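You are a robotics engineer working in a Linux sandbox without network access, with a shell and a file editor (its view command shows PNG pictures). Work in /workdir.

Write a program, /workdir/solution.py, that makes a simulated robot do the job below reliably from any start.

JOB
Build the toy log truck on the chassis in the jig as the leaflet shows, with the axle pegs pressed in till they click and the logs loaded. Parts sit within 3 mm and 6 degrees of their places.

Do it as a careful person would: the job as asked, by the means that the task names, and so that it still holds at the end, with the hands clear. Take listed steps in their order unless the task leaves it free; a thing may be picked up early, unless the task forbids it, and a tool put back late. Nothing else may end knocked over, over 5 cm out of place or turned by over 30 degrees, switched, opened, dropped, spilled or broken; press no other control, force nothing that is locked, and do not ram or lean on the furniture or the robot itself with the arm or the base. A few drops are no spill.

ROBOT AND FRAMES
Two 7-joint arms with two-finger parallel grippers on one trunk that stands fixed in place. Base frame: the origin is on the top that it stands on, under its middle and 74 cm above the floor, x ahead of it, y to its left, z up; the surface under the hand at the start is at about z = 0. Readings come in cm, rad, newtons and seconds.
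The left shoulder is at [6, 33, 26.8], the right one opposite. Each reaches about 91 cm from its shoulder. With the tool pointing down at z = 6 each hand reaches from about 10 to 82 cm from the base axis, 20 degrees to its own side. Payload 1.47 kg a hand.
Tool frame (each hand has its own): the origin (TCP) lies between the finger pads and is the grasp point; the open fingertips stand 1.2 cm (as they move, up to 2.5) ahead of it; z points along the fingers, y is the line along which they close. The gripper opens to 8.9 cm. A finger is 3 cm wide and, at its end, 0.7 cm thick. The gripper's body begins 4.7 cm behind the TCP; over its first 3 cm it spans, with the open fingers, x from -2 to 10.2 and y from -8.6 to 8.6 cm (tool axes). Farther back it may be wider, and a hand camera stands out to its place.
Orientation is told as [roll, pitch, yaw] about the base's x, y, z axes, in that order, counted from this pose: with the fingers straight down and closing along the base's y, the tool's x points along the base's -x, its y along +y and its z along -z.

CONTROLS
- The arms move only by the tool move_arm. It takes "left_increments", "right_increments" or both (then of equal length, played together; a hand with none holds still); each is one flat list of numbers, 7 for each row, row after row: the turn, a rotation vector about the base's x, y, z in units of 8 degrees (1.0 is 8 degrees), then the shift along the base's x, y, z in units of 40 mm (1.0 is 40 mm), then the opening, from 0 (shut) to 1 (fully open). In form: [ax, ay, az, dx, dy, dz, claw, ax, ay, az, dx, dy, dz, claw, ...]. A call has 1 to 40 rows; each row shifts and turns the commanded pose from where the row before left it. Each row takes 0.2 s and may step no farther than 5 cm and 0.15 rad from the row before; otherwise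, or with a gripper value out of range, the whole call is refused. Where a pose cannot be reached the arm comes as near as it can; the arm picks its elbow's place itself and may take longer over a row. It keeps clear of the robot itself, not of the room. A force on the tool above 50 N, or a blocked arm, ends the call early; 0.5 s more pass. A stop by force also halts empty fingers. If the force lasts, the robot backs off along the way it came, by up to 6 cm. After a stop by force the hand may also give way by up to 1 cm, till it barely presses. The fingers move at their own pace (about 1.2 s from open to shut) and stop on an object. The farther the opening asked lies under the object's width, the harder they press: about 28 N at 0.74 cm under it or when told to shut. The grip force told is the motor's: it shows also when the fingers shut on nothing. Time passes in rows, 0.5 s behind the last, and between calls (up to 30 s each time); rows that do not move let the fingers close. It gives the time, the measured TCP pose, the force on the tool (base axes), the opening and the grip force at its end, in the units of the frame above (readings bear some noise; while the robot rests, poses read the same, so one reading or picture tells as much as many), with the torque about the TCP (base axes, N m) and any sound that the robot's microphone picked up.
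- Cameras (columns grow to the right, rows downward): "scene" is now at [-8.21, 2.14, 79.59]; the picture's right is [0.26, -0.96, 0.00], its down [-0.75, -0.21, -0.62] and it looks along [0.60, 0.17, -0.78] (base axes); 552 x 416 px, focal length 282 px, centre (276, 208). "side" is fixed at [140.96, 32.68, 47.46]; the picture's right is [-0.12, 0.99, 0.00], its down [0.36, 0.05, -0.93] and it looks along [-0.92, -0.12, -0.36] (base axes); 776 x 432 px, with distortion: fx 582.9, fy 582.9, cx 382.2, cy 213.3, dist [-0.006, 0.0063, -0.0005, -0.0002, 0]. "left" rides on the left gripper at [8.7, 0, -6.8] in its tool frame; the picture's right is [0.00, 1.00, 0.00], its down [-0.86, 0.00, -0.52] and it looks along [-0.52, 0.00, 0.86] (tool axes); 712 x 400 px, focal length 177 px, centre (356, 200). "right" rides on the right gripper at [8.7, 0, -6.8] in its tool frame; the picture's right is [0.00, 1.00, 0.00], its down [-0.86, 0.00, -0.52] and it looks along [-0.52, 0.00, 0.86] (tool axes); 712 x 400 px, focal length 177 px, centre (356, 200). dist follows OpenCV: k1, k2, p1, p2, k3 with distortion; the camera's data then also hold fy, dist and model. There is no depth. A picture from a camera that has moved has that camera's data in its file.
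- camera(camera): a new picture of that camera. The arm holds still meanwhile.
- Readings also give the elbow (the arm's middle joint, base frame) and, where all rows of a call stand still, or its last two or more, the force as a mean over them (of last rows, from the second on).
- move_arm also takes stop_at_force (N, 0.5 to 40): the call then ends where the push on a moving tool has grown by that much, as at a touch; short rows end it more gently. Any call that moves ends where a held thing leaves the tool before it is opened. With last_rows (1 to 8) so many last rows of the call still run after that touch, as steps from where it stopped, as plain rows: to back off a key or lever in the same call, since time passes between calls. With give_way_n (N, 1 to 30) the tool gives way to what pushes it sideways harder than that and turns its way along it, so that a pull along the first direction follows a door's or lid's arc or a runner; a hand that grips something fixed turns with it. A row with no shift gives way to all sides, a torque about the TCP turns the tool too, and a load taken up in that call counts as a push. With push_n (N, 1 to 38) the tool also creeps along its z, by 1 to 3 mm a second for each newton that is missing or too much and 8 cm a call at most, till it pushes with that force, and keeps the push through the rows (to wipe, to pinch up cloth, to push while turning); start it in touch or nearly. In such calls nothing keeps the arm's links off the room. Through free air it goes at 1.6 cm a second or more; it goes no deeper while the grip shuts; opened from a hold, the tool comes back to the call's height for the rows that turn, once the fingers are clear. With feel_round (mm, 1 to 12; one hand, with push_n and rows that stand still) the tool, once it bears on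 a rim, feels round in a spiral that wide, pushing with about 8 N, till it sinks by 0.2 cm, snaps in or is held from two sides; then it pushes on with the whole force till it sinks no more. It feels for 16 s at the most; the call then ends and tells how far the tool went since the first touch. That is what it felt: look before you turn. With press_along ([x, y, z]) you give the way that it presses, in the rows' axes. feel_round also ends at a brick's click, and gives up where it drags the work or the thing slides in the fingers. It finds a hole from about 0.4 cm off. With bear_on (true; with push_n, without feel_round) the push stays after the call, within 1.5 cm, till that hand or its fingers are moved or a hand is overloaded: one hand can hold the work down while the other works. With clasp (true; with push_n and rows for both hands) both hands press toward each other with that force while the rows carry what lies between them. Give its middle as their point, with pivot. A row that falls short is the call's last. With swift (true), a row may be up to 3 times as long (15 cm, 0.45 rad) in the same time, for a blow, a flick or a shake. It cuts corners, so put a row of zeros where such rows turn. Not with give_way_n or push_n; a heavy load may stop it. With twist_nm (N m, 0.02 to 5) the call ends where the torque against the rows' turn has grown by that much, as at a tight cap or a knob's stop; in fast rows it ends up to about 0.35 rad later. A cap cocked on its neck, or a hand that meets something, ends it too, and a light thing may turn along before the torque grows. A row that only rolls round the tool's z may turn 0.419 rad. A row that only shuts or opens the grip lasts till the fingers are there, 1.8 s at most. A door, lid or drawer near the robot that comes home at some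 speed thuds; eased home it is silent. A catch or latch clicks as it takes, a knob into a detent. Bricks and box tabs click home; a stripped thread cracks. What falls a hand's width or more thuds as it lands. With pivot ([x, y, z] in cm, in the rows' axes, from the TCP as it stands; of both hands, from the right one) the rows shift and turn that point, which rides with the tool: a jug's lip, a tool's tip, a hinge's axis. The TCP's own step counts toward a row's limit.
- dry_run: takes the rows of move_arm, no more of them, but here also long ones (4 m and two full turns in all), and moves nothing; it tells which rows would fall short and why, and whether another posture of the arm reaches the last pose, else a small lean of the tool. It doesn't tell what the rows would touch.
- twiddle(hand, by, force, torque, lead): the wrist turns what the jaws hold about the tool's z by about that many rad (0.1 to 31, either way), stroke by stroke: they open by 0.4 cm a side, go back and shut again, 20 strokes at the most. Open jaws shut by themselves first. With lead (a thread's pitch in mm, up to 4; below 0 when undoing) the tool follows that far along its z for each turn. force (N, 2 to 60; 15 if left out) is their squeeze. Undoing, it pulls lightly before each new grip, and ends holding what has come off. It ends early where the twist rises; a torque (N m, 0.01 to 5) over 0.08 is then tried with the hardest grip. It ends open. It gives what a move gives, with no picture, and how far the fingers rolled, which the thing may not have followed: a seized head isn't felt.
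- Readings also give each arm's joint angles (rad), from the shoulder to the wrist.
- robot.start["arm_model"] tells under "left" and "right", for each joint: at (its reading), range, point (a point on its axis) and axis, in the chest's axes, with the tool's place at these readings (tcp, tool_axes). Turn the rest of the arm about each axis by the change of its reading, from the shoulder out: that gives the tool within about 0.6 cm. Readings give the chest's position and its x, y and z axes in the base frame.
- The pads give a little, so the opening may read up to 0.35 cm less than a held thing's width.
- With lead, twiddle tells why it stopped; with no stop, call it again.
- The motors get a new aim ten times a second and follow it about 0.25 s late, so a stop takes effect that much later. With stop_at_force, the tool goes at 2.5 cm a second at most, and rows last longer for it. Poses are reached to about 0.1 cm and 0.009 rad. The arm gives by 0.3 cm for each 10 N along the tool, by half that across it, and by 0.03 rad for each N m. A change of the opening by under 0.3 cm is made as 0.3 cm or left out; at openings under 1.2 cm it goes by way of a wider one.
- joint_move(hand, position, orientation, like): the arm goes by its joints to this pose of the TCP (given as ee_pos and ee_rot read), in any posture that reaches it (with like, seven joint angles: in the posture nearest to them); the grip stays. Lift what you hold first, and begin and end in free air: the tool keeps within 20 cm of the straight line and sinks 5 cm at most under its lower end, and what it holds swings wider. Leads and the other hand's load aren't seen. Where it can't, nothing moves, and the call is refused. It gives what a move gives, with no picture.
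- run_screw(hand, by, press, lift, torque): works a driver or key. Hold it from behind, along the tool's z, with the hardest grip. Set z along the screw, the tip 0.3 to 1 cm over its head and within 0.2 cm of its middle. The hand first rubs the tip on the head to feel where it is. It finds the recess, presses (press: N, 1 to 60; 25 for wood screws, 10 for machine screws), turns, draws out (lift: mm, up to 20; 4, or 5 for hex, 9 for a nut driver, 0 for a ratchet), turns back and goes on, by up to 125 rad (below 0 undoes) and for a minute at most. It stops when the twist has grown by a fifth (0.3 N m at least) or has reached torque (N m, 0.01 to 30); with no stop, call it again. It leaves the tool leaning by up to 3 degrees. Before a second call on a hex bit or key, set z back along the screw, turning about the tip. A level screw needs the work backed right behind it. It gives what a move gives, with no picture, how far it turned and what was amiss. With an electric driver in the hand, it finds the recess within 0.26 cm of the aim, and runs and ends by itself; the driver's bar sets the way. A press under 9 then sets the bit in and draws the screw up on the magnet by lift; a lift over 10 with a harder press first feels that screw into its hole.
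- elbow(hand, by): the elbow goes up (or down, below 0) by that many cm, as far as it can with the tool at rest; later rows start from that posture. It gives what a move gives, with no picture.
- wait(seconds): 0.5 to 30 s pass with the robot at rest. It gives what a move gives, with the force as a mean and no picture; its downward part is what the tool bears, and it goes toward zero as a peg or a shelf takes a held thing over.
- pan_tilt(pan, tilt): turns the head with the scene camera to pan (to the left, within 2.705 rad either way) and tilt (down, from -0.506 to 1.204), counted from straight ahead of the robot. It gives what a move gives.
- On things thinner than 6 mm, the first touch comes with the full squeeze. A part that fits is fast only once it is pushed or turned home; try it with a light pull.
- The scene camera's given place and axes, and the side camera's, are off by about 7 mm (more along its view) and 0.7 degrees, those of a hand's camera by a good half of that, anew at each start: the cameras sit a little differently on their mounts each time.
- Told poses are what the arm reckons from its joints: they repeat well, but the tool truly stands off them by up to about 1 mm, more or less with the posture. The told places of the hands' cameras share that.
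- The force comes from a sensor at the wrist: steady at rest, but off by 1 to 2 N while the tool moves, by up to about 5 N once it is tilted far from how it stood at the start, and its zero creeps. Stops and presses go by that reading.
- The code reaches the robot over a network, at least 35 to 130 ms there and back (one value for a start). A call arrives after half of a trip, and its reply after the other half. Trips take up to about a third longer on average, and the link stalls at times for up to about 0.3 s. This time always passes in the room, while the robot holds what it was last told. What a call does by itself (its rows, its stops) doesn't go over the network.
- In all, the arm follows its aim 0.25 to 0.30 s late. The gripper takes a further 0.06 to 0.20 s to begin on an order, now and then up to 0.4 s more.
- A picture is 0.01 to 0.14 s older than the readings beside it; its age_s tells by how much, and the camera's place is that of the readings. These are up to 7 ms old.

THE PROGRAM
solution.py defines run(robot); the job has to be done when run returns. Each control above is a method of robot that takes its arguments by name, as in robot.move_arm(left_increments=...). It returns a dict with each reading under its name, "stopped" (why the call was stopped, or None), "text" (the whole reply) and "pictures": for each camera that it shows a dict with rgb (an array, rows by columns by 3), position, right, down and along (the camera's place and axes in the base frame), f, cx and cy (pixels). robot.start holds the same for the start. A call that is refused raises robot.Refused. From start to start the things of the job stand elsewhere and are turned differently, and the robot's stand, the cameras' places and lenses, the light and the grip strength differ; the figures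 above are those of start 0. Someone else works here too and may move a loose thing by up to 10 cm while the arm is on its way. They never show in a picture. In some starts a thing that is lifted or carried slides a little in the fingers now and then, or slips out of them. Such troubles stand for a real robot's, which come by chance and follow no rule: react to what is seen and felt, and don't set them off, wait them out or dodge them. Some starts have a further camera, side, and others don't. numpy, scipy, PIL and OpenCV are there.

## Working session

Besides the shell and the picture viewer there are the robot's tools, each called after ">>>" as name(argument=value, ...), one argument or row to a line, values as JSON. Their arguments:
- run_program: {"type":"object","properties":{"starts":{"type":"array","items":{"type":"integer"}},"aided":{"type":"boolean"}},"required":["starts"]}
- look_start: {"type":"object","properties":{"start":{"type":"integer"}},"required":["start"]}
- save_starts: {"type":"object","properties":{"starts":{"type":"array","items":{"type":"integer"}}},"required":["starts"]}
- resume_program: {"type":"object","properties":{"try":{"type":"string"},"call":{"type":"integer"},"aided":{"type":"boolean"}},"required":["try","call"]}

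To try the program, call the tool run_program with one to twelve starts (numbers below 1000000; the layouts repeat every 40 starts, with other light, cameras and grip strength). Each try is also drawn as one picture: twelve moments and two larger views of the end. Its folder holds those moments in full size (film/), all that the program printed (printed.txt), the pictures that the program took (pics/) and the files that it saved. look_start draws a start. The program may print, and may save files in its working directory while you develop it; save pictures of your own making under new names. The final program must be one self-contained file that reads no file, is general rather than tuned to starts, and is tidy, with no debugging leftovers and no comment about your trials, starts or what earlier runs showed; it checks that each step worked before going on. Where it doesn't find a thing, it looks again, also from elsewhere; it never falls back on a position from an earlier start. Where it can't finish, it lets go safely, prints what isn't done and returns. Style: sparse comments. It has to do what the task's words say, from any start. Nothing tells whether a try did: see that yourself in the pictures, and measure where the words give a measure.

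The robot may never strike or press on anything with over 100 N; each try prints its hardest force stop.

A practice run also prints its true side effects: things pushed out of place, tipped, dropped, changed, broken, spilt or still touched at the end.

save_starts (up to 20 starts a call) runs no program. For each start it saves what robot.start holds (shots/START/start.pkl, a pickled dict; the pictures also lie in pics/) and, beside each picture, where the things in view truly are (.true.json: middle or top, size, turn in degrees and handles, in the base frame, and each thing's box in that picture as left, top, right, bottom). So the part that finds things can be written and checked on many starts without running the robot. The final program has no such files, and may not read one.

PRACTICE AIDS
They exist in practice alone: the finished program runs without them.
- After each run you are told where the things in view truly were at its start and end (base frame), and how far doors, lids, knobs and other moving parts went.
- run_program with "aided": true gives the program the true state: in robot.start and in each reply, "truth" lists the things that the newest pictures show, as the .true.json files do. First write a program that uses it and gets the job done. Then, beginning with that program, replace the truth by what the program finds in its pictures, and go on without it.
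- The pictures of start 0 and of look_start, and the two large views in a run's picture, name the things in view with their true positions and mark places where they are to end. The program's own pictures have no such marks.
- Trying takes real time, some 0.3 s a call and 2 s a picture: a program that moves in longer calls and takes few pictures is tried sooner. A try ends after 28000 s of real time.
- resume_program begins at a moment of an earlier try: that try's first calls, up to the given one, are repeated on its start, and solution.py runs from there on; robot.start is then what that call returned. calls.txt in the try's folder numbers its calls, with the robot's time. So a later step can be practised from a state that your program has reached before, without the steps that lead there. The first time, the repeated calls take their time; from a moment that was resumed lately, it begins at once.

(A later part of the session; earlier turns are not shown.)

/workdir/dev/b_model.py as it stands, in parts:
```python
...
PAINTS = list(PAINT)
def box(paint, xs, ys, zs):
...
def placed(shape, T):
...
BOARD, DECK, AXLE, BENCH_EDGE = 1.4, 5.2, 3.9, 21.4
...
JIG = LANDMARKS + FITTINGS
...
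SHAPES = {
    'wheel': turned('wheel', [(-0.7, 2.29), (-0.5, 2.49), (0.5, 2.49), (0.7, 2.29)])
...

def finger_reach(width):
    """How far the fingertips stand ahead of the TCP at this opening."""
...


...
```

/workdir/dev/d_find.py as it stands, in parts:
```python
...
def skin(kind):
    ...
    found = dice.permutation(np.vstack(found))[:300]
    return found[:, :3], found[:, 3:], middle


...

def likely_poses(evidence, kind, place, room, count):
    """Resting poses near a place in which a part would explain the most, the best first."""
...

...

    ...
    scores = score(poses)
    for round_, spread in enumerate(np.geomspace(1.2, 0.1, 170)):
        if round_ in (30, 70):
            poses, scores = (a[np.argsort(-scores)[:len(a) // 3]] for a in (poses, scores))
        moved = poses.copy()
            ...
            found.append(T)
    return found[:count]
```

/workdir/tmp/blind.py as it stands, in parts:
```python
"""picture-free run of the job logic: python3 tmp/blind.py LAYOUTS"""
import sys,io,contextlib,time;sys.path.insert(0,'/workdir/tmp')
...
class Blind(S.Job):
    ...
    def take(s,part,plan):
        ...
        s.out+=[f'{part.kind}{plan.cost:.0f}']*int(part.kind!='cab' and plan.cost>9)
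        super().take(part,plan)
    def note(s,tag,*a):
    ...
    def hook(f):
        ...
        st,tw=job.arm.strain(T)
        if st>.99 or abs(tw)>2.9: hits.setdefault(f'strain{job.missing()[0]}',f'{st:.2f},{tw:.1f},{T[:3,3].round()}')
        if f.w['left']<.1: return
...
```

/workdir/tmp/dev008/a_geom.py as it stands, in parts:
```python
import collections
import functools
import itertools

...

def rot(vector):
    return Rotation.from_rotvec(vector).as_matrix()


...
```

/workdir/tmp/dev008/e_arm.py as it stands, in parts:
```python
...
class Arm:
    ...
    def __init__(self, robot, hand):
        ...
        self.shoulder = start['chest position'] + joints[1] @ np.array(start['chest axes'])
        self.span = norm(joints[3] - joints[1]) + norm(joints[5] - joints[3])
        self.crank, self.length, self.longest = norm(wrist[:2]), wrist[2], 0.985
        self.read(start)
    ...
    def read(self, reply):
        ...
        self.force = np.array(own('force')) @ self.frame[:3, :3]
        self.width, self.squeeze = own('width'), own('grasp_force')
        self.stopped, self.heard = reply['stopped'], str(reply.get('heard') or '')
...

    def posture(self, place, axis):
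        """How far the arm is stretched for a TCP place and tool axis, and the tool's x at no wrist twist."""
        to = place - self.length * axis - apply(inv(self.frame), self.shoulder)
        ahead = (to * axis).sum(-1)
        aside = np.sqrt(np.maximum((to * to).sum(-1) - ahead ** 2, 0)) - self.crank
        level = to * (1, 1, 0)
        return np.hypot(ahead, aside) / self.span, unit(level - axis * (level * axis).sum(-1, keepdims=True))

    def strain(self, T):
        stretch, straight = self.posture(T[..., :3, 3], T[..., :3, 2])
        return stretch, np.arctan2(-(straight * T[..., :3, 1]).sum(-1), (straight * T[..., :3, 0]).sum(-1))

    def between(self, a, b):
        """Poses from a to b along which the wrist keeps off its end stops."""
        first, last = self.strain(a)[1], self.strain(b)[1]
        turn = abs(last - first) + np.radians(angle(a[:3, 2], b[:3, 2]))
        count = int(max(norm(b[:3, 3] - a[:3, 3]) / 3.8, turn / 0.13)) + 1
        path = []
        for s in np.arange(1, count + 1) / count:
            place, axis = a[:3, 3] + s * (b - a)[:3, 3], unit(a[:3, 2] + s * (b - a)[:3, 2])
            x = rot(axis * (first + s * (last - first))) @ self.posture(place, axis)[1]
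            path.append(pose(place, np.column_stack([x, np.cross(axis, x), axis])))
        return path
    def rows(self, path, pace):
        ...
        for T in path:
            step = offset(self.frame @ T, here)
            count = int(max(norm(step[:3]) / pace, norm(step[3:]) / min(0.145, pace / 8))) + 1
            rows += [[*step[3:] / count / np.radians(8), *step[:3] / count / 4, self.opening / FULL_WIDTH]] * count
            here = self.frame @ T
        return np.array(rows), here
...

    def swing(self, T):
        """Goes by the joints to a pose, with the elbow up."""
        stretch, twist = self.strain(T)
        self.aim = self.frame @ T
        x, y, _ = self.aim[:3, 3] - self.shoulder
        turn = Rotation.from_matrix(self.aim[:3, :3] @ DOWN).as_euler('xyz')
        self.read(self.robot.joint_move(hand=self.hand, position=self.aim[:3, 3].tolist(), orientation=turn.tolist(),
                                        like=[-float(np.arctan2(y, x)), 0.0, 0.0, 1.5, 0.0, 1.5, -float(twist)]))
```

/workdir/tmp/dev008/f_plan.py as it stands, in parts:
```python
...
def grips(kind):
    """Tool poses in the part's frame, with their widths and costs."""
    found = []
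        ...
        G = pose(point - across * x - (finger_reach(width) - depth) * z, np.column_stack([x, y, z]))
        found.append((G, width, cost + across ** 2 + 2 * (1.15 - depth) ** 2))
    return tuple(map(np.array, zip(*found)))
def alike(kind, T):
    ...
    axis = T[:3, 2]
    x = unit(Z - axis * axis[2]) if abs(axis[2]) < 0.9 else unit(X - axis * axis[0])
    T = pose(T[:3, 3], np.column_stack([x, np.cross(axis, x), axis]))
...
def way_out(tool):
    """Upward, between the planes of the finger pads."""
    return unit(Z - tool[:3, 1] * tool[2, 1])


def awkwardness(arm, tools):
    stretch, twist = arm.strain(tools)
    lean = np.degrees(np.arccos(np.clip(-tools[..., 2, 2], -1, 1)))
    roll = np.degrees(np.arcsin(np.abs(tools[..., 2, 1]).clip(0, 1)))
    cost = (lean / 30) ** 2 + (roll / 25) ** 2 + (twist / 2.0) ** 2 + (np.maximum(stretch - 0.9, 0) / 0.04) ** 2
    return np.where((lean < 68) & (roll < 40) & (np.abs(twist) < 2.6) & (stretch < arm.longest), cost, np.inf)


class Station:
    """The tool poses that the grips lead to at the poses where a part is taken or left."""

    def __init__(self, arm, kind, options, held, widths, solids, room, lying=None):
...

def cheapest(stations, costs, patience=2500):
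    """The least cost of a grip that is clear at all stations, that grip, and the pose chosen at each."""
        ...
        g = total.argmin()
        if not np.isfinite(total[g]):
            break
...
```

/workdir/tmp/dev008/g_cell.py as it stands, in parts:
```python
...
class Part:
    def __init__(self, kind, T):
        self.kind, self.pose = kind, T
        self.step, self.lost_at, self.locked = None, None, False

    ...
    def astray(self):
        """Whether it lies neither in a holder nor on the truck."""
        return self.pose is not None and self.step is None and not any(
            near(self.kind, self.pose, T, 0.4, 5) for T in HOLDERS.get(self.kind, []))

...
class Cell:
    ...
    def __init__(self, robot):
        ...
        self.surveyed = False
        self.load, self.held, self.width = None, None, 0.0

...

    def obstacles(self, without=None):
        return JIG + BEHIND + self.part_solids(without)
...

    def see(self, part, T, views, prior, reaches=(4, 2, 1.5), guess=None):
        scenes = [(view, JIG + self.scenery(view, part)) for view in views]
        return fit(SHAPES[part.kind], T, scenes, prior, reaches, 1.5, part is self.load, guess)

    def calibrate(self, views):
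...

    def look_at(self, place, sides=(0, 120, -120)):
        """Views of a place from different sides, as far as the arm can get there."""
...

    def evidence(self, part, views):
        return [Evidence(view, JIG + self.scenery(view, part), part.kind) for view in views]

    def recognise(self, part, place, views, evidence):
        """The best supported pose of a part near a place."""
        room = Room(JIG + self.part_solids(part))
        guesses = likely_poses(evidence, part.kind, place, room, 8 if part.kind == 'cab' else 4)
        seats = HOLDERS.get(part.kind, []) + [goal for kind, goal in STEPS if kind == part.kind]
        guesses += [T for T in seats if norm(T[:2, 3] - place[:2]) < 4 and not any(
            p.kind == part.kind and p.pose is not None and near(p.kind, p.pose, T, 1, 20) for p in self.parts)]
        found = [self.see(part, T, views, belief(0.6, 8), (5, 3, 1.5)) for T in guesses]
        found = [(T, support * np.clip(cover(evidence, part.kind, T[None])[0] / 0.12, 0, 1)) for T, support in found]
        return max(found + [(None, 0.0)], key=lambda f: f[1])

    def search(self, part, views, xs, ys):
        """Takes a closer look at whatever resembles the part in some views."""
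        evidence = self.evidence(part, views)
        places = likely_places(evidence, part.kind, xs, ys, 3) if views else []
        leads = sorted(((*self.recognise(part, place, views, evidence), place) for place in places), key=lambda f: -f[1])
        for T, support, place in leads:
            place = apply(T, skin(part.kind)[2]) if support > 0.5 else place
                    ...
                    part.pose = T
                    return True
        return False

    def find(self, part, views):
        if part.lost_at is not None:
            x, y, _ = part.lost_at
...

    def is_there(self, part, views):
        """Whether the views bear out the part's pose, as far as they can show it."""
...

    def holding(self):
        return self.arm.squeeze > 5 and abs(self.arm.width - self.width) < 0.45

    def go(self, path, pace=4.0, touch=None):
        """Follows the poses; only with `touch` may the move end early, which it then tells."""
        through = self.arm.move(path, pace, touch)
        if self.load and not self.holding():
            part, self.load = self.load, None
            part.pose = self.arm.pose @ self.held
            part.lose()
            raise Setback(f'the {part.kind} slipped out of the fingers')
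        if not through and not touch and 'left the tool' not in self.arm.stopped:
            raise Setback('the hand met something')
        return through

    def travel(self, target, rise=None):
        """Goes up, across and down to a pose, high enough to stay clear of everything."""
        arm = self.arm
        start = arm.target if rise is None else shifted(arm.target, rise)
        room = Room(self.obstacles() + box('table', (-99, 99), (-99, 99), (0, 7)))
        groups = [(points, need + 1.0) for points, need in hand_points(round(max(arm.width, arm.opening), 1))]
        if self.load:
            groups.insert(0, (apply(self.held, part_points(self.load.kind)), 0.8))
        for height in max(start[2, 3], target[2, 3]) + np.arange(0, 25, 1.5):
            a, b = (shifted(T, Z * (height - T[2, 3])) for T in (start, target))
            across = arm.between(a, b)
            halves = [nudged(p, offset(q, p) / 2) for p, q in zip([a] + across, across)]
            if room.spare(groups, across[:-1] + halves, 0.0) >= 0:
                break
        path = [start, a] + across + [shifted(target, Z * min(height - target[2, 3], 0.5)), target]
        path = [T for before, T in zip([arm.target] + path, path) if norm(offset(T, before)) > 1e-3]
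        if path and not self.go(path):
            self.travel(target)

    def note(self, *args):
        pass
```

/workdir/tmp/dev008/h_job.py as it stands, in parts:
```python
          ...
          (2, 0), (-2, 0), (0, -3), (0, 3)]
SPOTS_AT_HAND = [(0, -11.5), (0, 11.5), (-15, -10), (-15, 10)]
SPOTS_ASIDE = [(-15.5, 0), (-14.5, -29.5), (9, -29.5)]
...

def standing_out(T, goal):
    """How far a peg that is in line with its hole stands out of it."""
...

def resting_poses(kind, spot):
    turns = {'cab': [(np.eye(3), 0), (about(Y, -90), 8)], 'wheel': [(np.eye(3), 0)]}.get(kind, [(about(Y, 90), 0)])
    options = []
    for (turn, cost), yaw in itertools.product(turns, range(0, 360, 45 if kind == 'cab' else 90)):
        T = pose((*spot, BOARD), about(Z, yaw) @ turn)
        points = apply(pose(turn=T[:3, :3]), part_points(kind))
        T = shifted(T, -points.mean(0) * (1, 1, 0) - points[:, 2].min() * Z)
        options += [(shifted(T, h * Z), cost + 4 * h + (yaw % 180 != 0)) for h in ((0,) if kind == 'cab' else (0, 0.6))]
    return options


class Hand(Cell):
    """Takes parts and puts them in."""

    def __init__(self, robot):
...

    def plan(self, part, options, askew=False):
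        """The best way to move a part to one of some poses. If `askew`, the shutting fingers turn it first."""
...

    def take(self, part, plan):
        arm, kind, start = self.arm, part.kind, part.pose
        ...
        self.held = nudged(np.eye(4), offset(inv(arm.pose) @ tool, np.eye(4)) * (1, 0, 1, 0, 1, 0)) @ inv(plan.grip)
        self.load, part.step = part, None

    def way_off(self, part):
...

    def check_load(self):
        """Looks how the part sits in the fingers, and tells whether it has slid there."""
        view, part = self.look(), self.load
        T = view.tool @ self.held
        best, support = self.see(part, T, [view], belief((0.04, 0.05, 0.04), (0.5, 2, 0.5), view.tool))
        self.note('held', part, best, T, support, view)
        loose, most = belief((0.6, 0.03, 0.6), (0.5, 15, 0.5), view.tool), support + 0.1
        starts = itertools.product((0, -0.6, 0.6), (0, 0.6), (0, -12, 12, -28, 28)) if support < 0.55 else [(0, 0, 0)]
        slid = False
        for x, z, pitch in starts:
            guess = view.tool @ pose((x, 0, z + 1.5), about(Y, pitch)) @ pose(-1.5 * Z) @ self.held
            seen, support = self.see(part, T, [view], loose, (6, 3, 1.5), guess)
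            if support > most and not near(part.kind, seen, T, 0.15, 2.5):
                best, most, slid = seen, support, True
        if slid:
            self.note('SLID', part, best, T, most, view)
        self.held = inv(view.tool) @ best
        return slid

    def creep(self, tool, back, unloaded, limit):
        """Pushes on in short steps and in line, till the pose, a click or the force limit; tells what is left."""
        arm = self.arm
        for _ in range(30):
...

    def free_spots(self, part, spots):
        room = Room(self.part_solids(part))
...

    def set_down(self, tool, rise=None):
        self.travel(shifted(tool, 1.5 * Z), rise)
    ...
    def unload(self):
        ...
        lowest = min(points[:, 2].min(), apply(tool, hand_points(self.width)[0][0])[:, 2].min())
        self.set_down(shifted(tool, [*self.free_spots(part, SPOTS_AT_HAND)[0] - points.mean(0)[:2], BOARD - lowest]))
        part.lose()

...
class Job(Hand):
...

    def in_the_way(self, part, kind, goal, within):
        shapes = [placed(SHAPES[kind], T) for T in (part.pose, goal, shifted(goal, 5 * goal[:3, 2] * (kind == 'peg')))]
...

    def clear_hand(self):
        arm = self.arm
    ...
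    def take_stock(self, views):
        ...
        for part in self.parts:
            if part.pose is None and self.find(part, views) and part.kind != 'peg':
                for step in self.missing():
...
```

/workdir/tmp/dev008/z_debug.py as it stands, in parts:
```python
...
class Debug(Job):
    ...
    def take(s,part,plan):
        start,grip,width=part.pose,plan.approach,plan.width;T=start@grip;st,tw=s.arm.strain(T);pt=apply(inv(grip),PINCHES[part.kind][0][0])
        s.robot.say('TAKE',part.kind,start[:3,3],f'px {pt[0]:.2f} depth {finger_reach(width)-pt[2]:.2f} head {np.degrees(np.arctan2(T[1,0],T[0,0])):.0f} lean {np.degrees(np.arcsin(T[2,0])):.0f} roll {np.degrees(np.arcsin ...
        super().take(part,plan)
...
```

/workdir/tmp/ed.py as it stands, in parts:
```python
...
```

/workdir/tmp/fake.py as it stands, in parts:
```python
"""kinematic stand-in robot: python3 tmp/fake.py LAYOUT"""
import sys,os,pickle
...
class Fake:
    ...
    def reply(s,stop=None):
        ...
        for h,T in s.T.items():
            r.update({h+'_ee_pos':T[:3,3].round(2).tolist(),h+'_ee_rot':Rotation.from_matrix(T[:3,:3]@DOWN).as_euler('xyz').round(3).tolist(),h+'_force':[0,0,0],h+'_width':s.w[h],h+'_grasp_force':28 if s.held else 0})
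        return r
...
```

```bash
cd /workdir && export OMP_NUM_THREADS=1 OPENBLAS_NUM_THREADS=1 && python3 - <<'E'
exec(open('tmp/ed.py').read())
sub('a_geom.py','''def rot(vector):''','''def dot(a, b):
    return (a * b).sum(-1)


def square_to(axis, v):
    """The direction of what is left of v across an axis."""
    return unit(v - axis * dot(axis, v)[..., None])


def rot(vector):''')
s=open('dev/e_arm.py').read()
a=s.index('    def posture(');b=s.index('    def between(')
s=s[:a]+'''    def posture(self, place, axis):
        """With the elbow up: the arm's stretch, the wrist's bend, and the tool's x when the wrist isn't twisted."""
        to = place - self.length * axis - apply(inv(self.frame), self.shoulder)
        level = unit(to * (1, 1, 0))
        reach = norm(to - self.crank * square_to(axis, to), axis=-1)
        ahead = unit(to - self.crank * square_to(axis, level))
        up = square_to(ahead, Z)
        cosine = (self.fore ** 2 + reach ** 2 - self.upper ** 2) / (2 * self.fore * reach)
        dip = self.kink + np.arccos(np.clip(cosine, -1, 1))
        forearm = ahead * np.cos(dip)[..., None] - up * np.sin(dip)[..., None]
        bend = np.arctan2(-dot(axis, up), dot(axis, ahead)) - dip + 0.3 * np.abs(dot(axis, np.cross(up, ahead)))
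        return reach / (self.upper + self.fore), bend, square_to(axis, forearm + 0.25 * level)

    def strain(self, T):
        stretch, bend, straight = self.posture(T[..., :3, 3], T[..., :3, 2])
        return stretch, bend, np.arctan2(-dot(straight, T[..., :3, 1]), dot(straight, T[..., :3, 0]))

    def crooked(self, by):
        """Whether the upper arm has rolled by so much, or the wrist has turned over."""
        return abs(self.joints[2]) > by or abs(self.joints[4]) > 2 or self.joints[5] < 0

'''+s[b:]
open('dev/e_arm.py','w').write(s)
sub('e_arm.py',"""        self.span = norm(joints[3] - joints[1]) + norm(joints[5] - joints[3])
""","""        self.upper, self.fore = norm(joints[3] - joints[1]), norm(joints[5] - joints[3])
        self.kink = np.radians(angle(model['axis'][4], joints[3] - joints[5]))
""")
sub('e_arm.py',"self.width, self.squeeze = own('width'), own('grasp_force')","self.width, self.squeeze, self.joints = own('width'), own('grasp_force'), own('joint angles')")
sub('e_arm.py',"first, last = self.strain(a)[1], self.strain(b)[1]","first, last = self.strain(a)[2], self.strain(b)[2]")
sub('e_arm.py',"self.posture(place, axis)[1]","self.posture(place, axis)[2]")
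s=open('dev/e_arm.py').read()
s=s[:s.index('    def swing(')]+'''    def swing(self, T):
        """Goes by the joints to a pose, with the elbow up."""
        aim = self.frame @ T
        x, y, _ = aim[:3, 3] - self.length * aim[:3, 2] - self.shoulder
        turn = Rotation.from_matrix(aim[:3, :3] @ DOWN).as_euler('xyz')
        like = np.array([-np.arctan2(y, x), 0, 0, 1.5, 0, 1.5, -self.strain(T)[2]])
        reply = self.robot.joint_move(hand=self.hand, position=aim[:3, 3].tolist(), orientation=turn.tolist(),
                                      like=like.tolist())
        self.aim = aim
        self.read(reply)
'''
open('dev/e_arm.py','w').write(s)

sub('f_plan.py',"found.append((G, width, cost + across ** 2 + 2 * (1.15 - depth) ** 2))","found.append((G, width, point, cost + across ** 2 + 2 * (1.15 - depth) ** 2))")
sub('f_plan.py',"with their widths and costs","with their widths, pinched points and costs")
s=open('dev/f_plan.py').read()
a=s.index('def awkwardness(');b=s.index('class Station')
s=s[:a]+'''def awkwardness(arm, tools):
    stretch, bend, twist = arm.strain(tools)
    lean = np.degrees(np.arccos(np.clip(-tools[..., 2, 2], -1, 1)))
    roll = np.degrees(np.arcsin(np.abs(tools[..., 2, 1]).clip(0, 1)))
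    strains = (lean / 30, roll / 25, np.abs(twist) / 2, (stretch - 0.9) / 0.04, (0.32 - stretch) / 0.06,
               (0.4 - bend) / 0.2)
    possible = (lean < 68) & (roll < 40) & (np.abs(twist) < 2.7) & (bend > 0) & (stretch > 0.215) & (stretch < arm.longest)
    return np.where(possible, sum(np.maximum(s, 0) ** 2 for s in strains), np.inf)


'''+s[b:]
open('dev/f_plan.py','w').write(s)
sub('f_plan.py',"    return unit(Z - tool[:3, 1] * tool[2, 1])","    return square_to(tool[:3, 1], Z)")
sub('f_plan.py',"    x = unit(Z - axis * axis[2]) if abs(axis[2]) < 0.9 else unit(X - axis * axis[0])","    x = square_to(axis, Z if abs(axis[2]) < 0.9 else X)")

sub('d_find.py',"""        if round_ in (30, 70):
            poses, scores = (a[np.argsort(-scores)[:len(a) // 3]] for a in (poses, scores))""","""        if round_ in (35, 70):
            poses, scores = (a[np.argsort(-scores)[:len(a) * 6 // 10]] for a in (poses, scores))""")
sub('d_find.py',"np.geomspace(1.2, 0.1, 170)","np.geomspace(1.2, 0.15, 130)")
sub('d_find.py',"def likely_poses(evidence, kind, place, room, count):","def likely_poses(evidence, kind, place, room):")
sub('d_find.py',"    return found[:count]","    return found")
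s=open('dev/g_cell.py').read()
a=s.index('    def recognise(');b=s.index('    def search(')
s=s[:a]+'''    def recognise(self, part, place, views, evidence):
        """The best supported pose of a part near a place."""
        kind = part.kind
        seats = HOLDERS.get(kind, []) + [goal for own, goal in STEPS if own == kind]
        guesses = [T for T in seats if norm(T[:2, 3] - place[:2]) < 4 and not self.taken(kind, T)]
        guesses += likely_poses(evidence, kind, place, Room(JIG + self.part_solids(part)))[:40 if kind == 'cab' else 8]
        best, most = None, 0.0
        for T in guesses:
            T, support = self.see(part, T, views, belief(1, 15), (10, 8, 5, 3, 1.5) if kind == 'cab' else (5, 3, 1.5))
            support *= np.clip(cover(evidence, kind, T[None])[0] / 0.12, 0, 1)
            if support > most:
                best, most = T, support
            if most > 0.8:
                break
        return best, most

'''+s[b:]
a=s.index('    def look_at(');b=s.index('    def evidence(')
s=s[:a]+'''    def look_at(self, place):
        """Views of a place from three sides, as far as the arm can get there."""
        arm, views, room = self.arm, [], Room(self.obstacles())
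        arm.opening = FULL_WIDTH
        x, y, _ = place - apply(inv(arm.frame), arm.shoulder)
        heading = np.degrees(np.arctan2(y, x))
        for side in (0, 120, -120):
            for radius, height, lean in itertools.product((10, 5), (22, 27, 35), (20, 0, 40, 55)):
                turn = hand_axes(heading, lean)
                eye = place * (1, 1, 0) + about(Z, heading + side) @ (radius, 0, height)
                T = pose(eye - turn @ arm.camera[:3, 3], turn)
                stretch, bend, _ = arm.strain(T)
                if 0.3 < stretch < 0.95 and bend > 0.25 and room.spare(hand_points(FULL_WIDTH), [shifted(T, -3 * Z)], 0) >= 0:
                    self.travel(T)
                    views.append(self.look())
                    break
        return views

'''+s[b:]
a=s.index('    def holding(');b=s.index('    def note(')
s=s[:a]+'''    def holding(self):
        return self.arm.squeeze > 5 and abs(self.arm.width - self.width) < 0.45

    def check_grip(self):
        if self.load and not self.holding():
            part, self.load = self.load, None
            part.pose = self.arm.pose @ self.held
            part.lose()
            raise Setback(f'the {part.kind} slipped out of the fingers')

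    def go(self, path, pace=4.0, touch=None):
        """Follows the poses; only with `touch` may the move end early, which it then tells."""
        through = self.arm.move(path, pace, touch)
        self.check_grip()
        if not through and not touch:
            raise Setback('the hand met something')
        return through

    def travel(self, target, rise=None):
        """Goes up, across and down to a pose, high enough to stay clear of everything."""
        arm = self.arm
        start = arm.target if rise is None else shifted(arm.target, rise)
        room = Room(self.obstacles() + box('table', (-99, 99), (-99, 99), (0, 7)))
        groups = [(points, need + 1.0) for width in {round(arm.width, 1), round(max(arm.width, arm.opening), 1)}
                  for points, need in hand_points(width)]
        if self.load:
            groups.insert(0, (apply(self.held, part_points(self.load.kind)), 0.8))
        for height in max(start[2, 3], target[2, 3]) + np.arange(0, 25, 1.5):
            a, b = (shifted(T, Z * (height - T[2, 3])) for T in (start, target))
            across = arm.between(a, b)
            halves = [nudged(p, offset(q, p) / 2) for p, q in zip([a] + across, across)]
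            if room.spare(groups, across[:-1] + halves, 0.0) >= 0:
                break
        self.go([start, a] + across)
        if arm.crooked(1.4 if self.load else 0.7):
            self.straighten()
        if arm.target[2, 3] > target[2, 3] + 0.01:
            self.go([shifted(target, Z * min(arm.target[2, 3] - target[2, 3], 0.5)), target])

    def straighten(self):
        """Brings the elbow back up, since it wanders as the hand goes to and fro."""
        arm = self.arm
        above = shifted(arm.target, Z * np.clip(30 - arm.target[2, 3], 0, 5 if arm.crooked(1.4) else 2))
        if arm.strain(above)[0] < 0.95:
            self.go([above])
            with contextlib.suppress(self.robot.Refused):
                arm.swing(above)
            self.check_grip()

'''+s[b:]
open('dev/g_cell.py','w').write(s)
sub('a_geom.py',"import collections\n","import collections\nimport contextlib\n")
sub('e_arm.py',"""            step = offset(self.frame @ T, here)
""","""            step = offset(self.frame @ T, here)
            if rows and norm(step) < 1e-3:
                continue
""")
sub('g_cell.py',"""    def obstacles(self, without=None):""","""    def taken(self, kind, T):
        return any(p.kind == kind and p.pose is not None and near(kind, p.pose, T, 1, 20) for p in self.parts)

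    def obstacles(self, without=None):""")
sub('g_cell.py',"self.load, self.held, self.width = None, None, 0.0","self.load, self.held, self.width, self.pinch = None, None, 0.0, None")
sub('g_cell.py',"""    def see(self, part, T, views, prior, reaches=(4, 2, 1.5), guess=None):
        scenes = [(view, JIG + self.scenery(view, part)) for view in views]
        return fit(SHAPES[part.kind], T, scenes, prior, reaches, 1.5, part is self.load, guess)
""","""    def see(self, part, T, views, prior, reaches=(4, 2, 1.5)):
        scenes = [(view, JIG + self.scenery(view, part)) for view in views]
        return fit(SHAPES[part.kind], T, scenes, prior, reaches, 1.5, part.kind == 'log' and T[2, 3] > DECK)
""")
E
grep -n "strain(" dev/*.py
```

```text
dev/e_arm.py:60:    def strain(self, T):
dev/e_arm.py:70:        first, last = self.strain(a)[2], self.strain(b)[2]
dev/e_arm.py:121:        like = np.array([-np.arctan2(y, x), 0, 0, 1.5, 0, 1.5, -self.strain(T)[2]])
dev/f_plan.py:108:    stretch, bend, twist = arm.strain(tools)
dev/g_cell.py:167:                stretch, bend, _ = arm.strain(T)
dev/g_cell.py:273:        if arm.strain(above)[0] < 0.95:
dev/h_job.py:79:            arm.longest = min(arm.longest, max(arm.strain(tool)[0] - 0.005, 0.95))
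dev/z_debug.py:36:        start,grip,width=part.pose,plan.approach,plan.width;T=start@grip;st,tw=s.arm.strain(T);pt=apply(inv(grip),PINCHES[part.kind][0][0])
```

```bash
cd /workdir && export OMP_NUM_THREADS=1 OPENBLAS_NUM_THREADS=1 && python3 - <<'E'
exec(open('tmp/ed.py').read())
sub('g_cell.py',"np.clip(30 - arm.target[2, 3], 0, 5 if arm.crooked(1.4) else 2)","np.clip(27 - arm.target[2, 3], 0, 5)")
sub('z_debug.py',"st,tw=s.arm.strain(T);pt=apply(inv(grip),PINCHES[part.kind][0][0])","st,bd,tw=s.arm.strain(T);pt=apply(inv(grip),plan.pinch)")
sub('z_debug.py',"st {st:.2f} tw","st {st:.2f} bend {bd:.2f} tw")
s=open('dev/h_job.py').read()
def swap(a,b,new):
    global s
    i=s.index(a);j=s.index(b,i);s=s[:i]+new+s[j:]
swap("SPOTS_AT_HAND =","def standing_out",'''SPOTS_AT_HAND = [(0, -11.5), (0, 11.5), (-15, -10), (-15, 10), (-8, -11.5), (-8, 11.5), (8, 11.2), (-15, 20)]
SPOTS_ASIDE = [(-15.5, 0), (-14.5, -29.5), (9, -29.5)]
Plan = collections.namedtuple('Plan', 'cost approach grip width pinch room end')


''')
swap("def resting_poses","class Hand",'''def resting_poses(kind, spot):
    """Poses in which a part can be left on a spot of the board, with their costs."""
    turns = {'cab': [(np.eye(3), 0), (about(Y, -90), 8), (about(X, 90), 8), (about(X, -90), 8)],
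             'wheel': [(np.eye(3), 0)]}.get(kind, [(about(Y, 90), 0)])
    options = []
    for (turn, cost), yaw in itertools.product(turns, range(0, 360, {'wheel': 360, 'stake': 30}.get(kind, 45))):
        T = pose((*spot, BOARD), about(Z, yaw) @ turn)
        points = apply(pose(turn=T[:3, :3]), part_points(kind))
        T = shifted(T, -(points.min(0) + points.max(0)) / 2 * (1, 1, 0) - points[:, 2].min() * Z)
        options.append((T, cost + (yaw % 180 != 0) * (kind == 'cab')))
    return options


''')
swap("    def plan(","    def take(",'''    def station(self, part, options, room, lying=None):
        held, widths, _, _ = grips(part.kind)
        return Station(self.arm, part.kind, options, held, widths, self.obstacles(part), room, lying)

    def plan(self, part, options, askew=False):
        """The best way to move a part to one of some poses. If `askew`, the shutting fingers turn it first."""
        held, widths, pinches, costs = grips(part.kind)
        pivot = pose(apply(part.pose, PINCHES[part.kind][0][0]))
        starts = [(pivot @ pose(turn=about(Z, turn)) @ inv(pivot) @ part.pose, abs(turn) / 10)
                  for turn in ((-30, -15, 15, 30) if askew else (0,))]
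        room = ROOM_TO_TURN if askew else ROOM_TO_TAKE
        taking, leaving = self.station(part, starts, room, part.pose), self.station(part, options, ROOM_TO_LEAVE)
        found = cheapest([taking, leaving], costs + self.doubt * self.dice.random(len(costs)))
        if found:
            cost, g, (first, last) = found
            approach = inv(part.pose) @ taking.poses[first] @ held[g]
            return Plan(cost, approach, held[g], widths[g], pinches[g], room, leaving.poses[last])

    def plan_to_leave(self, part, stops):
        """As `plan`, for a move that need not be exact."""
        lifted = [(shifted(T, 0.6 * Z), cost + 2.4) for T, cost in stops if part.kind != 'cab' and not in_holder(part.kind, T)]
        plans = [self.plan(part, stops + lifted, askew) for askew in (False, True)[:1 + (part.kind == 'cab')] if stops]
        return min(filter(None, plans), key=lambda plan: plan.cost, default=None)

    def rests(self, part, spots):
        """The resting poses on some spots in which a part is clear of everything."""
        room = Room([s for s in self.obstacles(part) if PAINTS[s[3]] != 'board'])
        gaps = [(T, cost, room.gaps(apply(T, part_points(part.kind)), 2.5, False).min())
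                for spot in spots for T, cost in resting_poses(part.kind, spot)]
        return [(T, cost + 2.5 - gap) for T, cost, gap in gaps if gap > 0.7]

    def detour(self, part, options):
        """The best move to a stop, on the board or in a holder, from which the part gets on more easily."""
        kind, costs = part.kind, grips(part.kind)[3]
        holders = [(T, 0) for T in HOLDERS.get(kind, []) if kind in ('wheel', 'stake') and not self.taken(kind, T)]
        leaving = self.station(part, options + [(T, 5) for T, _ in holders], ROOM_TO_LEAVE)
        stops, least = [], np.inf
        for T, cost in holders + self.rests(part, SPOTS_AT_HAND):
            taking = self.station(part, [(T, 0)], ROOM_TO_TAKE)
            found = cheapest([taking, leaving], costs, 400, np.inf if kind == 'cab' else least + 4)
            if found:
                stops.append((T, cost + 2 * found[0] + 3))
                least = least if in_holder(kind, T) else min(least, found[0])
        return self.plan_to_leave(part, stops)

''')
s=s.replace("        self.load, part.step = part, None\n","        self.load, self.pinch, part.step = part, plan.pinch, None\n")
swap("    def check_load(","    def creep(",'''    def check_load(self):
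        """Looks how the part sits in the fingers, and tells whether it has slid there."""
        view, part = self.look(), self.load
        T, up = view.tool @ self.held, way_out(view.tool)
        pinch = pose(apply(T, self.pinch), np.column_stack([np.cross(view.tool[:3, 1], up), view.tool[:3, 1], up]))
        shape, scenes = placed(SHAPES[part.kind], inv(pinch) @ T), [(view, JIG + self.scenery(view, part))]
        best, support = fit(shape, pinch, scenes, belief((0.04, 0.05, 0.1), (0.5, 2, 0.5), pinch), (4, 2, 1.5), 1.5, True)
        self.note('held', part, best @ inv(pinch) @ T, T, support, view)
        loose, most = belief((0.08, 0.03, 0.5), (0.5, 12, 0.5), pinch), support + 0.12
        for drop, pitch in itertools.product((0, 0.5, 1), (0, -10, 10, -22, 22)) if support < 0.75 else [(0, 0)]:
            seen, support = fit(shape, pinch, scenes, loose, (6, 3, 1.5), 1.5, True, pinch @ pose(-drop * Z, about(Y, pitch)))
            support -= 0.03 * drop + 0.002 * abs(pitch)
            if support > most:
                best, most = seen, support
        best = best @ inv(pinch) @ T
        self.held = inv(view.tool) @ best
        slid = not near(part.kind, best, T, 0.25, 3.5)
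        if slid:
            self.note('SLID', part, best, T, most, view)
        return slid

''')
swap("    def free_spots(","    def set_down(",'''    def seat(self, part, plan, goal, options):
        """Puts a part in at a goal, presses it home if it is a peg, and looks whether it sits there."""
        if plan:
            self.take(part, plan)
            self.put(part, plan.end, options)
        if part.kind == 'peg':
            self.press(part, goal)
        view = self.look()
        seen, support = self.see(part, goal, [view], belief(0.15, 3))
        self.note('done', part, seen, goal, support, view)
        part.pose = goal
        if not part.locked and not (support > 0.45 and near(part.kind, seen, goal, 0.3, 6)):
            part.lose()
            raise Setback(f'the {part.kind} does not sit in its place')

    def park(self, part, plan):
        if not plan:
            raise Setback(f'there is no way to take the {part.kind}')
        for T in HOLDERS.get(part.kind, []):
            if near(part.kind, plan.end, T, 0.1, 1):
                return self.seat(part, plan, T, [(T, 0)])
        self.take(part, plan)
        self.set_down(plan.end @ inv(self.held), self.way_off(part))
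        part.pose, support = self.see(part, part.pose, self.look_at(part.middle), belief(0.4, 5), (8, 4, 2, 1.5))
        self.note('aside', part, part.pose, plan.end, support, None)
        if support < 0.62:
            part.lose()
            raise Setback(f'the {part.kind} did not stay where it was put')

    def put_aside(self, part):
        self.park(part, self.plan_to_leave(part, self.rests(part, SPOTS_ASIDE)))

''')
s=s.replace("""        self.set_down(shifted(tool, [*self.free_spots(part, SPOTS_AT_HAND)[0] - points.mean(0)[:2], BOARD - lowest]))
""","""        room = Room(self.part_solids())
        spot = max(SPOTS_AT_HAND[:2], key=lambda spot: room.gaps(np.array([[*spot, 3.0]]), 5.0, False)[0])
        self.set_down(shifted(tool, [*spot - points.mean(0)[:2], BOARD - lowest]))
""")
swap("    def in_the_way(","    def clear_hand(",'''    def in_the_way(self, part, goal, within):
        kind = part.kind
        shapes = [placed(SHAPES[kind], T) for T in (part.pose, goal, shifted(goal, 5 * goal[:3, 2] * (kind == 'peg')))]
        room = Room(sum(shapes, []))
        return [other for other in self.parts if other is not part and other.astray
                and room.gaps(apply(other.pose, part_points(other.kind)), within, False).min() < within]

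    def prepare(self, part, goal, options):
        """A plan to put a part in, after moving its neighbours or itself where that makes it easier."""
        plan = self.plan(part, options)
        for other in self.in_the_way(part, goal, 7.0):
            if not plan or plan.cost > AWKWARD:
                self.put_aside(other)
                plan = self.plan(part, options)
        for _ in range(3):
            detour = part.astray and (not plan or plan.cost > AWKWARD) and self.detour(part, options)
            if not detour or plan and 2 * plan.cost < detour.cost:
                break
            self.park(part, detour)
            plan = self.plan(part, options)
        if not plan:
            raise Setback(f'there is no way to put the {part.kind} in')
        return plan

    def do(self, step):
        kind, goal = STEPS[step]
        spare = [p for p in self.parts if p.kind == kind and p.step is None and p.pose is not None]
        if not spare:
            raise Setback(f'no {kind} is to be found')
        part = min(spare, key=lambda p: norm((p.pose - goal)[:3, 3]) - 100 * p.astray)
        for other in self.in_the_way(part, goal, 3.0):
            self.put_aside(other)
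        options = release_poses(kind, goal)
        started = kind == 'peg' and standing_out(part.pose, goal) < PEG_STANDS_OUT + 0.35
        self.seat(part, None if started else self.prepare(part, goal, options), goal, options)
        part.step = step

''')
s=s.replace("if part.pose is None and self.find(part, views) and part.kind != 'peg':","if part.pose is None and part.searches < 3 and self.find(part, views) and part.kind != 'peg':")
open('dev/h_job.py','w').write(s)
sub('b_model.py','def finger_reach(','''def in_holder(kind, T):
    return any(near(kind, T, holder, 0.4, 5) for holder in HOLDERS.get(kind, []))


def finger_reach(''')
sub('g_cell.py',"""self.step is None and not any(
            near(self.kind, self.pose, T, 0.4, 5) for T in HOLDERS.get(self.kind, []))""","self.step is None and not in_holder(self.kind, self.pose)")
sub('g_cell.py',"self.step, self.lost_at, self.locked = None, None, False","self.step, self.lost_at, self.locked, self.searches = None, None, False, 0")
sub('g_cell.py',"""                return True
        return False

    def is_there""","""                return True
        part.searches += 1
        return False

    def is_there""")
sub('f_plan.py',"def cheapest(stations, costs, patience=2500):","def cheapest(stations, costs, patience=2500, limit=np.inf):")
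sub('f_plan.py',"if not np.isfinite(total[g]):","if total[g] >= limit:")
s=open('tmp/fake.py').read()
s=s.replace("h+'_force':[0,0,0],","h+'_force':[0,0,0],h+'_joint angles':[0,0,0,1,0,1,0],")
open('tmp/fake.py','w').write(s)
s=open('tmp/blind.py').read()
s=s.replace("st,tw=","st,bd,tw=").replace("if st>.99 or abs(tw)>2.9:","if st>.99 or abs(tw)>2.9 or st<.215 or bd<-.05:").replace("f'{st:.2f},{tw:.1f},","f'{st:.2f},{bd:.2f},{tw:.1f},").replace("    def is_there(","    def check_load(s): return False\n    def is_there(")
open('tmp/blind.py','w').write(s)
E
./mk.sh && (python3 tmp/blind.py $(seq 0 19) > /tmp/b0 2>&1 & python3 tmp/blind.py $(seq 20 39) > /tmp/b1 2>&1; wait; cat /tmp/b0 /tmp/b1 | cut -c1-220)
```

```text
0 [] 483s cab@7(c5 l16 s0.96) cab@8(c3 l15 s0.91)
1 [] 455s cab@8(c4 l15 s0.96)
2 [] 454s views2 cab@8(c12 l33 s0.98) strain8:0.99,1.13,1.9,[ 14. -26.  15.]
3 [] 450s cab@8(c9 l30 s0.97)
4 [] 480s views2 cab@0(c4 l0 s0.92) cab@8(c1 l0 s0.58)
5 [] 451s cab@8(c6 l32 s0.94)
6 [] 475s cab@6(c3 l15 s0.93) cab@8(c2 l15 s0.89)
7 [] 441s cab@8(c0 l0 s0.80)
8 [] 449s views2 cab@8(c2 l15 s0.91)
9 [] 452s views2 cab@8(c6 l30 s0.96)
10 [] 483s views2 cab@6(c10A l30 s0.93) cab@8(c7 l30 s0.93) log9 strain0:0.99,1.39,0.0,[ -8. -19.  13.]
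11 [] 487s cab@0(c3 l15 s0.71) cab@8(c2 l15 s0.89)
12 [] 440s views2 cab@8(c2 l15 s0.90)
13 [] 469s views2 cab@0(c1 l15 s0.57) cab@8(c2 l0 s0.95)
14 [0, 1, 2, 3, 4, 5, 6, 7, 8, 9, 10, 11, 12, 13, 14, 15] 354s cab@0(c3 l0 s0.80) cab@0(c4 l15 s0.64) SETBACK there is no way to put the wheel in cab@0(c4 l0 s0.64) SETBACK there is no way to put the wheel in cab@0(c4 l1
15 [] 452s views2 cab@8(c1 l0 s0.94)
16 [] 458s cab@8(c7 l30 s0.96)
17 [] 478s cab@6(c3 l15 s0.95) cab@8(c3 l15 s0.91) hit6:[-12.7 -28.6   6.4],5.0
18 [] 482s cab@1(c2 l15 s0.88) cab@8(c3 l15 s0.91)
19 [] 472s views2 cab@0(c3 l15 s0.87) cab@8(c2 l15 s0.92)
20 [] 480s cab@8(c11 l29 s0.96)
21 [] 474s views2 cab@8(c18A l41 s0.96) cab@8(c0 l6 s0.57) hit8:[6.2 8.1 9.5],5.0
22 [] 488s views2 cab@8(c16A l45 s0.96) cab@8(c0 l0 s0.49)
23 [] 472s views2 cab@8(c21A l36 s0.98) cab@8(c0 l1 s0.59)
24 [14, 15] 503s cab@8(c6 l30 s0.93) SETBACK there is no way to put the log in SETBACK there is no way to put the log in SETBACK there is no way to put the log in SETBACK there is no way to put the log in SETBACK there i
25 [] 458s views1 cab@8(c3 l15 s0.93) log14
26 [] 453s views2 cab@8(c8 l45 s0.94)
27 [] 487s views1 cab@8(c18A l46 s0.95) cab@8(c0 l2 s0.78) log14
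28 [] 480s views2 cab@8(c15A l45 s0.97) cab@8(c0 l0 s0.49)
29 [] 441s views2 cab@8(c1 l15 s0.84)
30 [] 468s views2 cab@8(c16A l33 s0.96) cab@8(c0 l6 s0.52)
31 [] 487s cab@7(c3 l15 s0.89) cab@8(c2 l15 s0.92)
32 [] 480s cab@1(c2 l15 s0.78) cab@8(c2 l15 s0.89)
33 [] 446s views2 cab@8(c2 l15 s0.80)
34 [] 470s views2 cab@8(c14A l35 s0.97) cab@8(c0 l11 s0.80)
35 [] 446s cab@8(c3 l30 s0.93)
36 [] 498s cab@1(c4 l0 s0.86) cab@8(c7 l15 s0.66) log10 strain0:0.99,1.39,-0.0,[ -8. -19.  13.]
37 [] 452s cab@8(c2 l20 s0.91)
38 [] 482s cab@0(c1 l15 s0.65) cab@8(c3 l15 s0.91)
39 [] 471s cab@0(c2 l15 s0.65) cab@8(c2 l15 s0.86)
```

```bash
cd /workdir && export OMP_NUM_THREADS=1 OPENBLAS_NUM_THREADS=1 && python3 - <<'E'
s=open('tmp/blind.py').read()
s=s.replace("        super().take(part,plan)","""        if os.environ.get('V'): print(part.kind,start[:3,3].round(1),f'c{plan.cost:.1f} head {np.degrees(np.arctan2(T[1,0],T[0,0])):.0f} lean {np.degrees(np.arcsin(T[2,0])):.0f} st {st:.2f} bd {bd:.2f} tw {tw:.1f} ->',plan.end[:3,3].round(1),plan.end[:3,0].round(1),np.round(s.arm.strain(plan.end@plan.grip),2),file=sys.stderr)
        super().take(part,plan)""")
open('tmp/blind.py','w').write(s)
E
V=1 python3 tmp/blind.py 14 2>&1 | head -4 | cut -c1-170;V=1 python3 tmp/blind.py 24 25 2>&1 | cut -c1-170
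```

```text
cab [ -4.5 -11.4   1.4] c3.3 head -69 lean 0 st 0.80 bd 0.86 tw -0.3 -> [-15.5  -0.    1.4] [0. 1. 0.] [ 0.64  0.69 -1.67]
cab [-15.5  -0.    1.4] c3.9 head -0 lean -15 st 0.64 bd 0.75 tw -1.3 -> [-15.5  -0.    1.4] [0. 1. 0.] [ 0.64  0.75 -1.3 ]
cab [-15.5  -0.    1.4] c4.0 head -0 lean -0 st 0.64 bd 0.69 tw -1.7 -> [-15.5  -0.    1.4] [0. 1. 0.] [ 0.64  0.69 -1.67]
cab [-15.5  -0.    1.4] c4.0 head 0 lean -15 st 0.64 bd 0.75 tw -1.3 -> [-15.5  -0.    1.4] [0. 1. 0.] [ 0.64  0.75 -1.3 ]
wheel [ -8.  -18.    3.9] c2.5 head -90 lean 0 st 0.84 bd 0.88 tw 0.1 -> [-6.2 -4.6  3.9] [-0.3  0.   1. ] [ 0.62  0.67 -0.2 ]
wheel [  0.  -18.    3.9] c2.5 head -90 lean 0 st 0.86 bd 0.92 tw 0.3 -> [ 6.6 -4.6  3.9] [0.3 0.  1. ] [0.75 0.97 0.69]
wheel [-8.  18.   3.9] c3.4 head -90 lean -0 st 0.26 bd 0.53 tw 0.3 -> [-6.2  4.6  3.9] [-0.3 -0.   1. ] [ 0.45  0.53 -0.24]
wheel [ 0.  18.   3.9] c2.6 head -90 lean -0 st 0.32 bd 0.50 tw 0.6 -> [6.6 4.6 3.9] [ 0.3 -0.   1. ] [0.61 0.85 0.84]
peg [ 6.5 19.   3.2] c1.5 head -90 lean 0 st 0.37 bd 0.46 tw 0.8 -> [-6.2  6.6  3.9] [ 0. -0.  1.] [0.43 0.5  0.28]
peg [11.5 19.   3.2] c1.6 head -90 lean 0 st 0.42 bd 0.47 tw 0.9 -> [6.6 6.6 3.9] [ 0. -0.  1.] [0.51 0.54 0.58]
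peg [  6.5 -19.    3.2] c1.4 head -90 lean 0 st 0.91 bd 0.99 tw 0.3 -> [-6.2 -6.6  3.9] [0. 0. 1.] [0.67 0.67 0.19]
peg [ 11.5 -19.    3.2] c2.1 head -90 lean 15 st 0.85 bd 0.64 tw 0.6 -> [ 6.6 -6.6  3.9] [0. 0. 1.] [0.64 0.39 0.66]
cab [ 10.7 -33.8   1.4] c5.6 head 125 lean -30 st 0.93 bd 0.52 tw 2.7 -> [6.2 0.  5.2] [1. 0. 0.] [0.82 1.51 0.3 ]
stake [  0.  -25.5   2.7] c0.6 head -75 lean 15 st 0.85 bd 0.63 tw -0.0 -> [-1.   3.   5.2] [-0.7  0.7  0. ] [ 0.44  0.37 -0.69]
stake [ -5.5 -25.5   2.7] c0.7 head -75 lean 15 st 0.84 bd 0.61 tw -0.1 -> [-9.   3.   5.2] [0.3 1.  0. ] [0.41 0.37 0.72]
stake [  0.  -31.    2.7] c1.5 head -75 lean 15 st 0.93 bd 0.77 tw -0.1 -> [-1.  -3.   5.2] [-0.7  0.7  0. ] [ 0.52  0.41 -0.74]
stake [ -5.5 -31.    2.7] c0.9 head -75 lean 15 st 0.92 bd 0.77 tw -0.2 -> [-9.  -3.   5.2] [-0.5  0.9  0. ] [ 0.5   0.38 -0.6 ]
log [-7.  25.4  2.5] c6.4 head 0 lean -15 st 0.24 bd 0.78 tw -0.7 -> [-5.  -1.3  7. ] [-0.  0.  1.] [0.56 0.7  1.43]
24 [14, 15] 503s cab@8(c6 l30 s0.93) SETBACK there is no way to put the log in SETBACK there is no way to put the log in SETBACK there is no way to put the log in SETBACK
wheel [ -8.  -18.    3.9] c2.5 head -90 lean 0 st 0.91 bd 1.00 tw 0.0 -> [-6.2 -4.6  3.9] [-0.3  0.   1. ] [ 0.7   0.78 -0.26]
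wheel [  0.  -18.    3.9] c2.7 head -90 lean 0 st 0.92 bd 1.03 tw 0.2 -> [ 6.6 -4.6  3.9] [0.3 0.  1. ] [0.78 0.98 0.58]
wheel [-8.  18.   3.9] c2.5 head -90 lean 0 st 0.32 bd 0.50 tw 0.1 -> [-6.2  4.6  3.9] [-0.3 -0.   1. ] [ 0.52  0.62 -0.33]
wheel [ 0.  18.   3.9] c2.5 head -90 lean -0 st 0.35 bd 0.49 tw 0.4 -> [6.6 4.6 3.9] [ 0.3 -0.   1. ] [0.62 0.84 0.71]
peg [ 6.5 19.   3.2] c1.4 head -90 lean 0 st 0.37 bd 0.46 tw 0.6 -> [-6.2  6.6  3.9] [ 0. -0.  1.] [0.49 0.53 0.12]
peg [11.5 19.   3.2] c1.5 head -90 lean 0 st 0.42 bd 0.47 tw 0.7 -> [6.6 6.6 3.9] [ 0. -0.  1.] [0.54 0.56 0.42]
peg [  6.5 -19.    3.2] c2.1 head -90 lean 15 st 0.86 bd 0.63 tw 0.3 -> [-6.2 -6.6  3.9] [0. 0. 1.] [0.64 0.33 0.14]
peg [ 11.5 -19.    3.2] c2.0 head -90 lean 15 st 0.89 bd 0.69 tw 0.4 -> [ 6.6 -6.6  3.9] [0. 0. 1.] [0.68 0.41 0.47]
cab [-17.3 -22.    1.4] c2.8 head 23 lean -15 st 0.93 bd 1.03 tw -1.8 -> [6.2 0.  5.2] [1. 0. 0.] [0.76 1.18 0.25]
stake [  0.  -25.5   2.7] c0.7 head -75 lean 15 st 0.91 bd 0.75 tw -0.1 -> [-1.   3.   5.2] [-0.5  0.9  0. ] [ 0.49  0.36 -0.5 ]
stake [ -5.5 -25.5   2.7] c0.6 head -90 lean 15 st 0.91 bd 0.73 tw 0.1 -> [-9.   3.   5.2] [0.3 1.  0. ] [0.47 0.36 0.5 ]
stake [  0.  -31.    2.7] c2.9 head -75 lean 30 st 0.91 bd 0.43 tw -0.2 -> [-1.  -3.   5.2] [-0.9  0.5  0. ] [ 0.56  0.41 -1.71]
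stake [ -5.5 -31.    2.7] c2.8 head -90 lean 30 st 0.90 bd 0.40 tw 0.1 -> [-9.  -3.   5.2] [0.7 0.7 0. ] [0.54 0.38 1.71]
log [-7.  25.4  2.5] c5.7 head 0 lean 0 st 0.22 bd 0.52 tw -1.4 -> [-5.  -1.3  6.7] [-0.  0.  1.] [ 0.64  0.73 -1.45]
log [-7.  30.9  2.5] c14.1 head 180 lean 30 st 0.25 bd 0.97 tw 2.7 -> [-5.   1.3  7.6] [-0.   0.3  1. ] [ 0.5   0.51 -2.46]
log [ 7.5 28.4  2.5] c2.3 head 0 lean 0 st 0.29 bd 0.47 tw -0.8 -> [-5.   0.   8.2] [-0.  0.  1.] [ 0.63  0.75 -1.45]
25 [] 458s views1 cab@8(c3 l15 s0.93) log14
```

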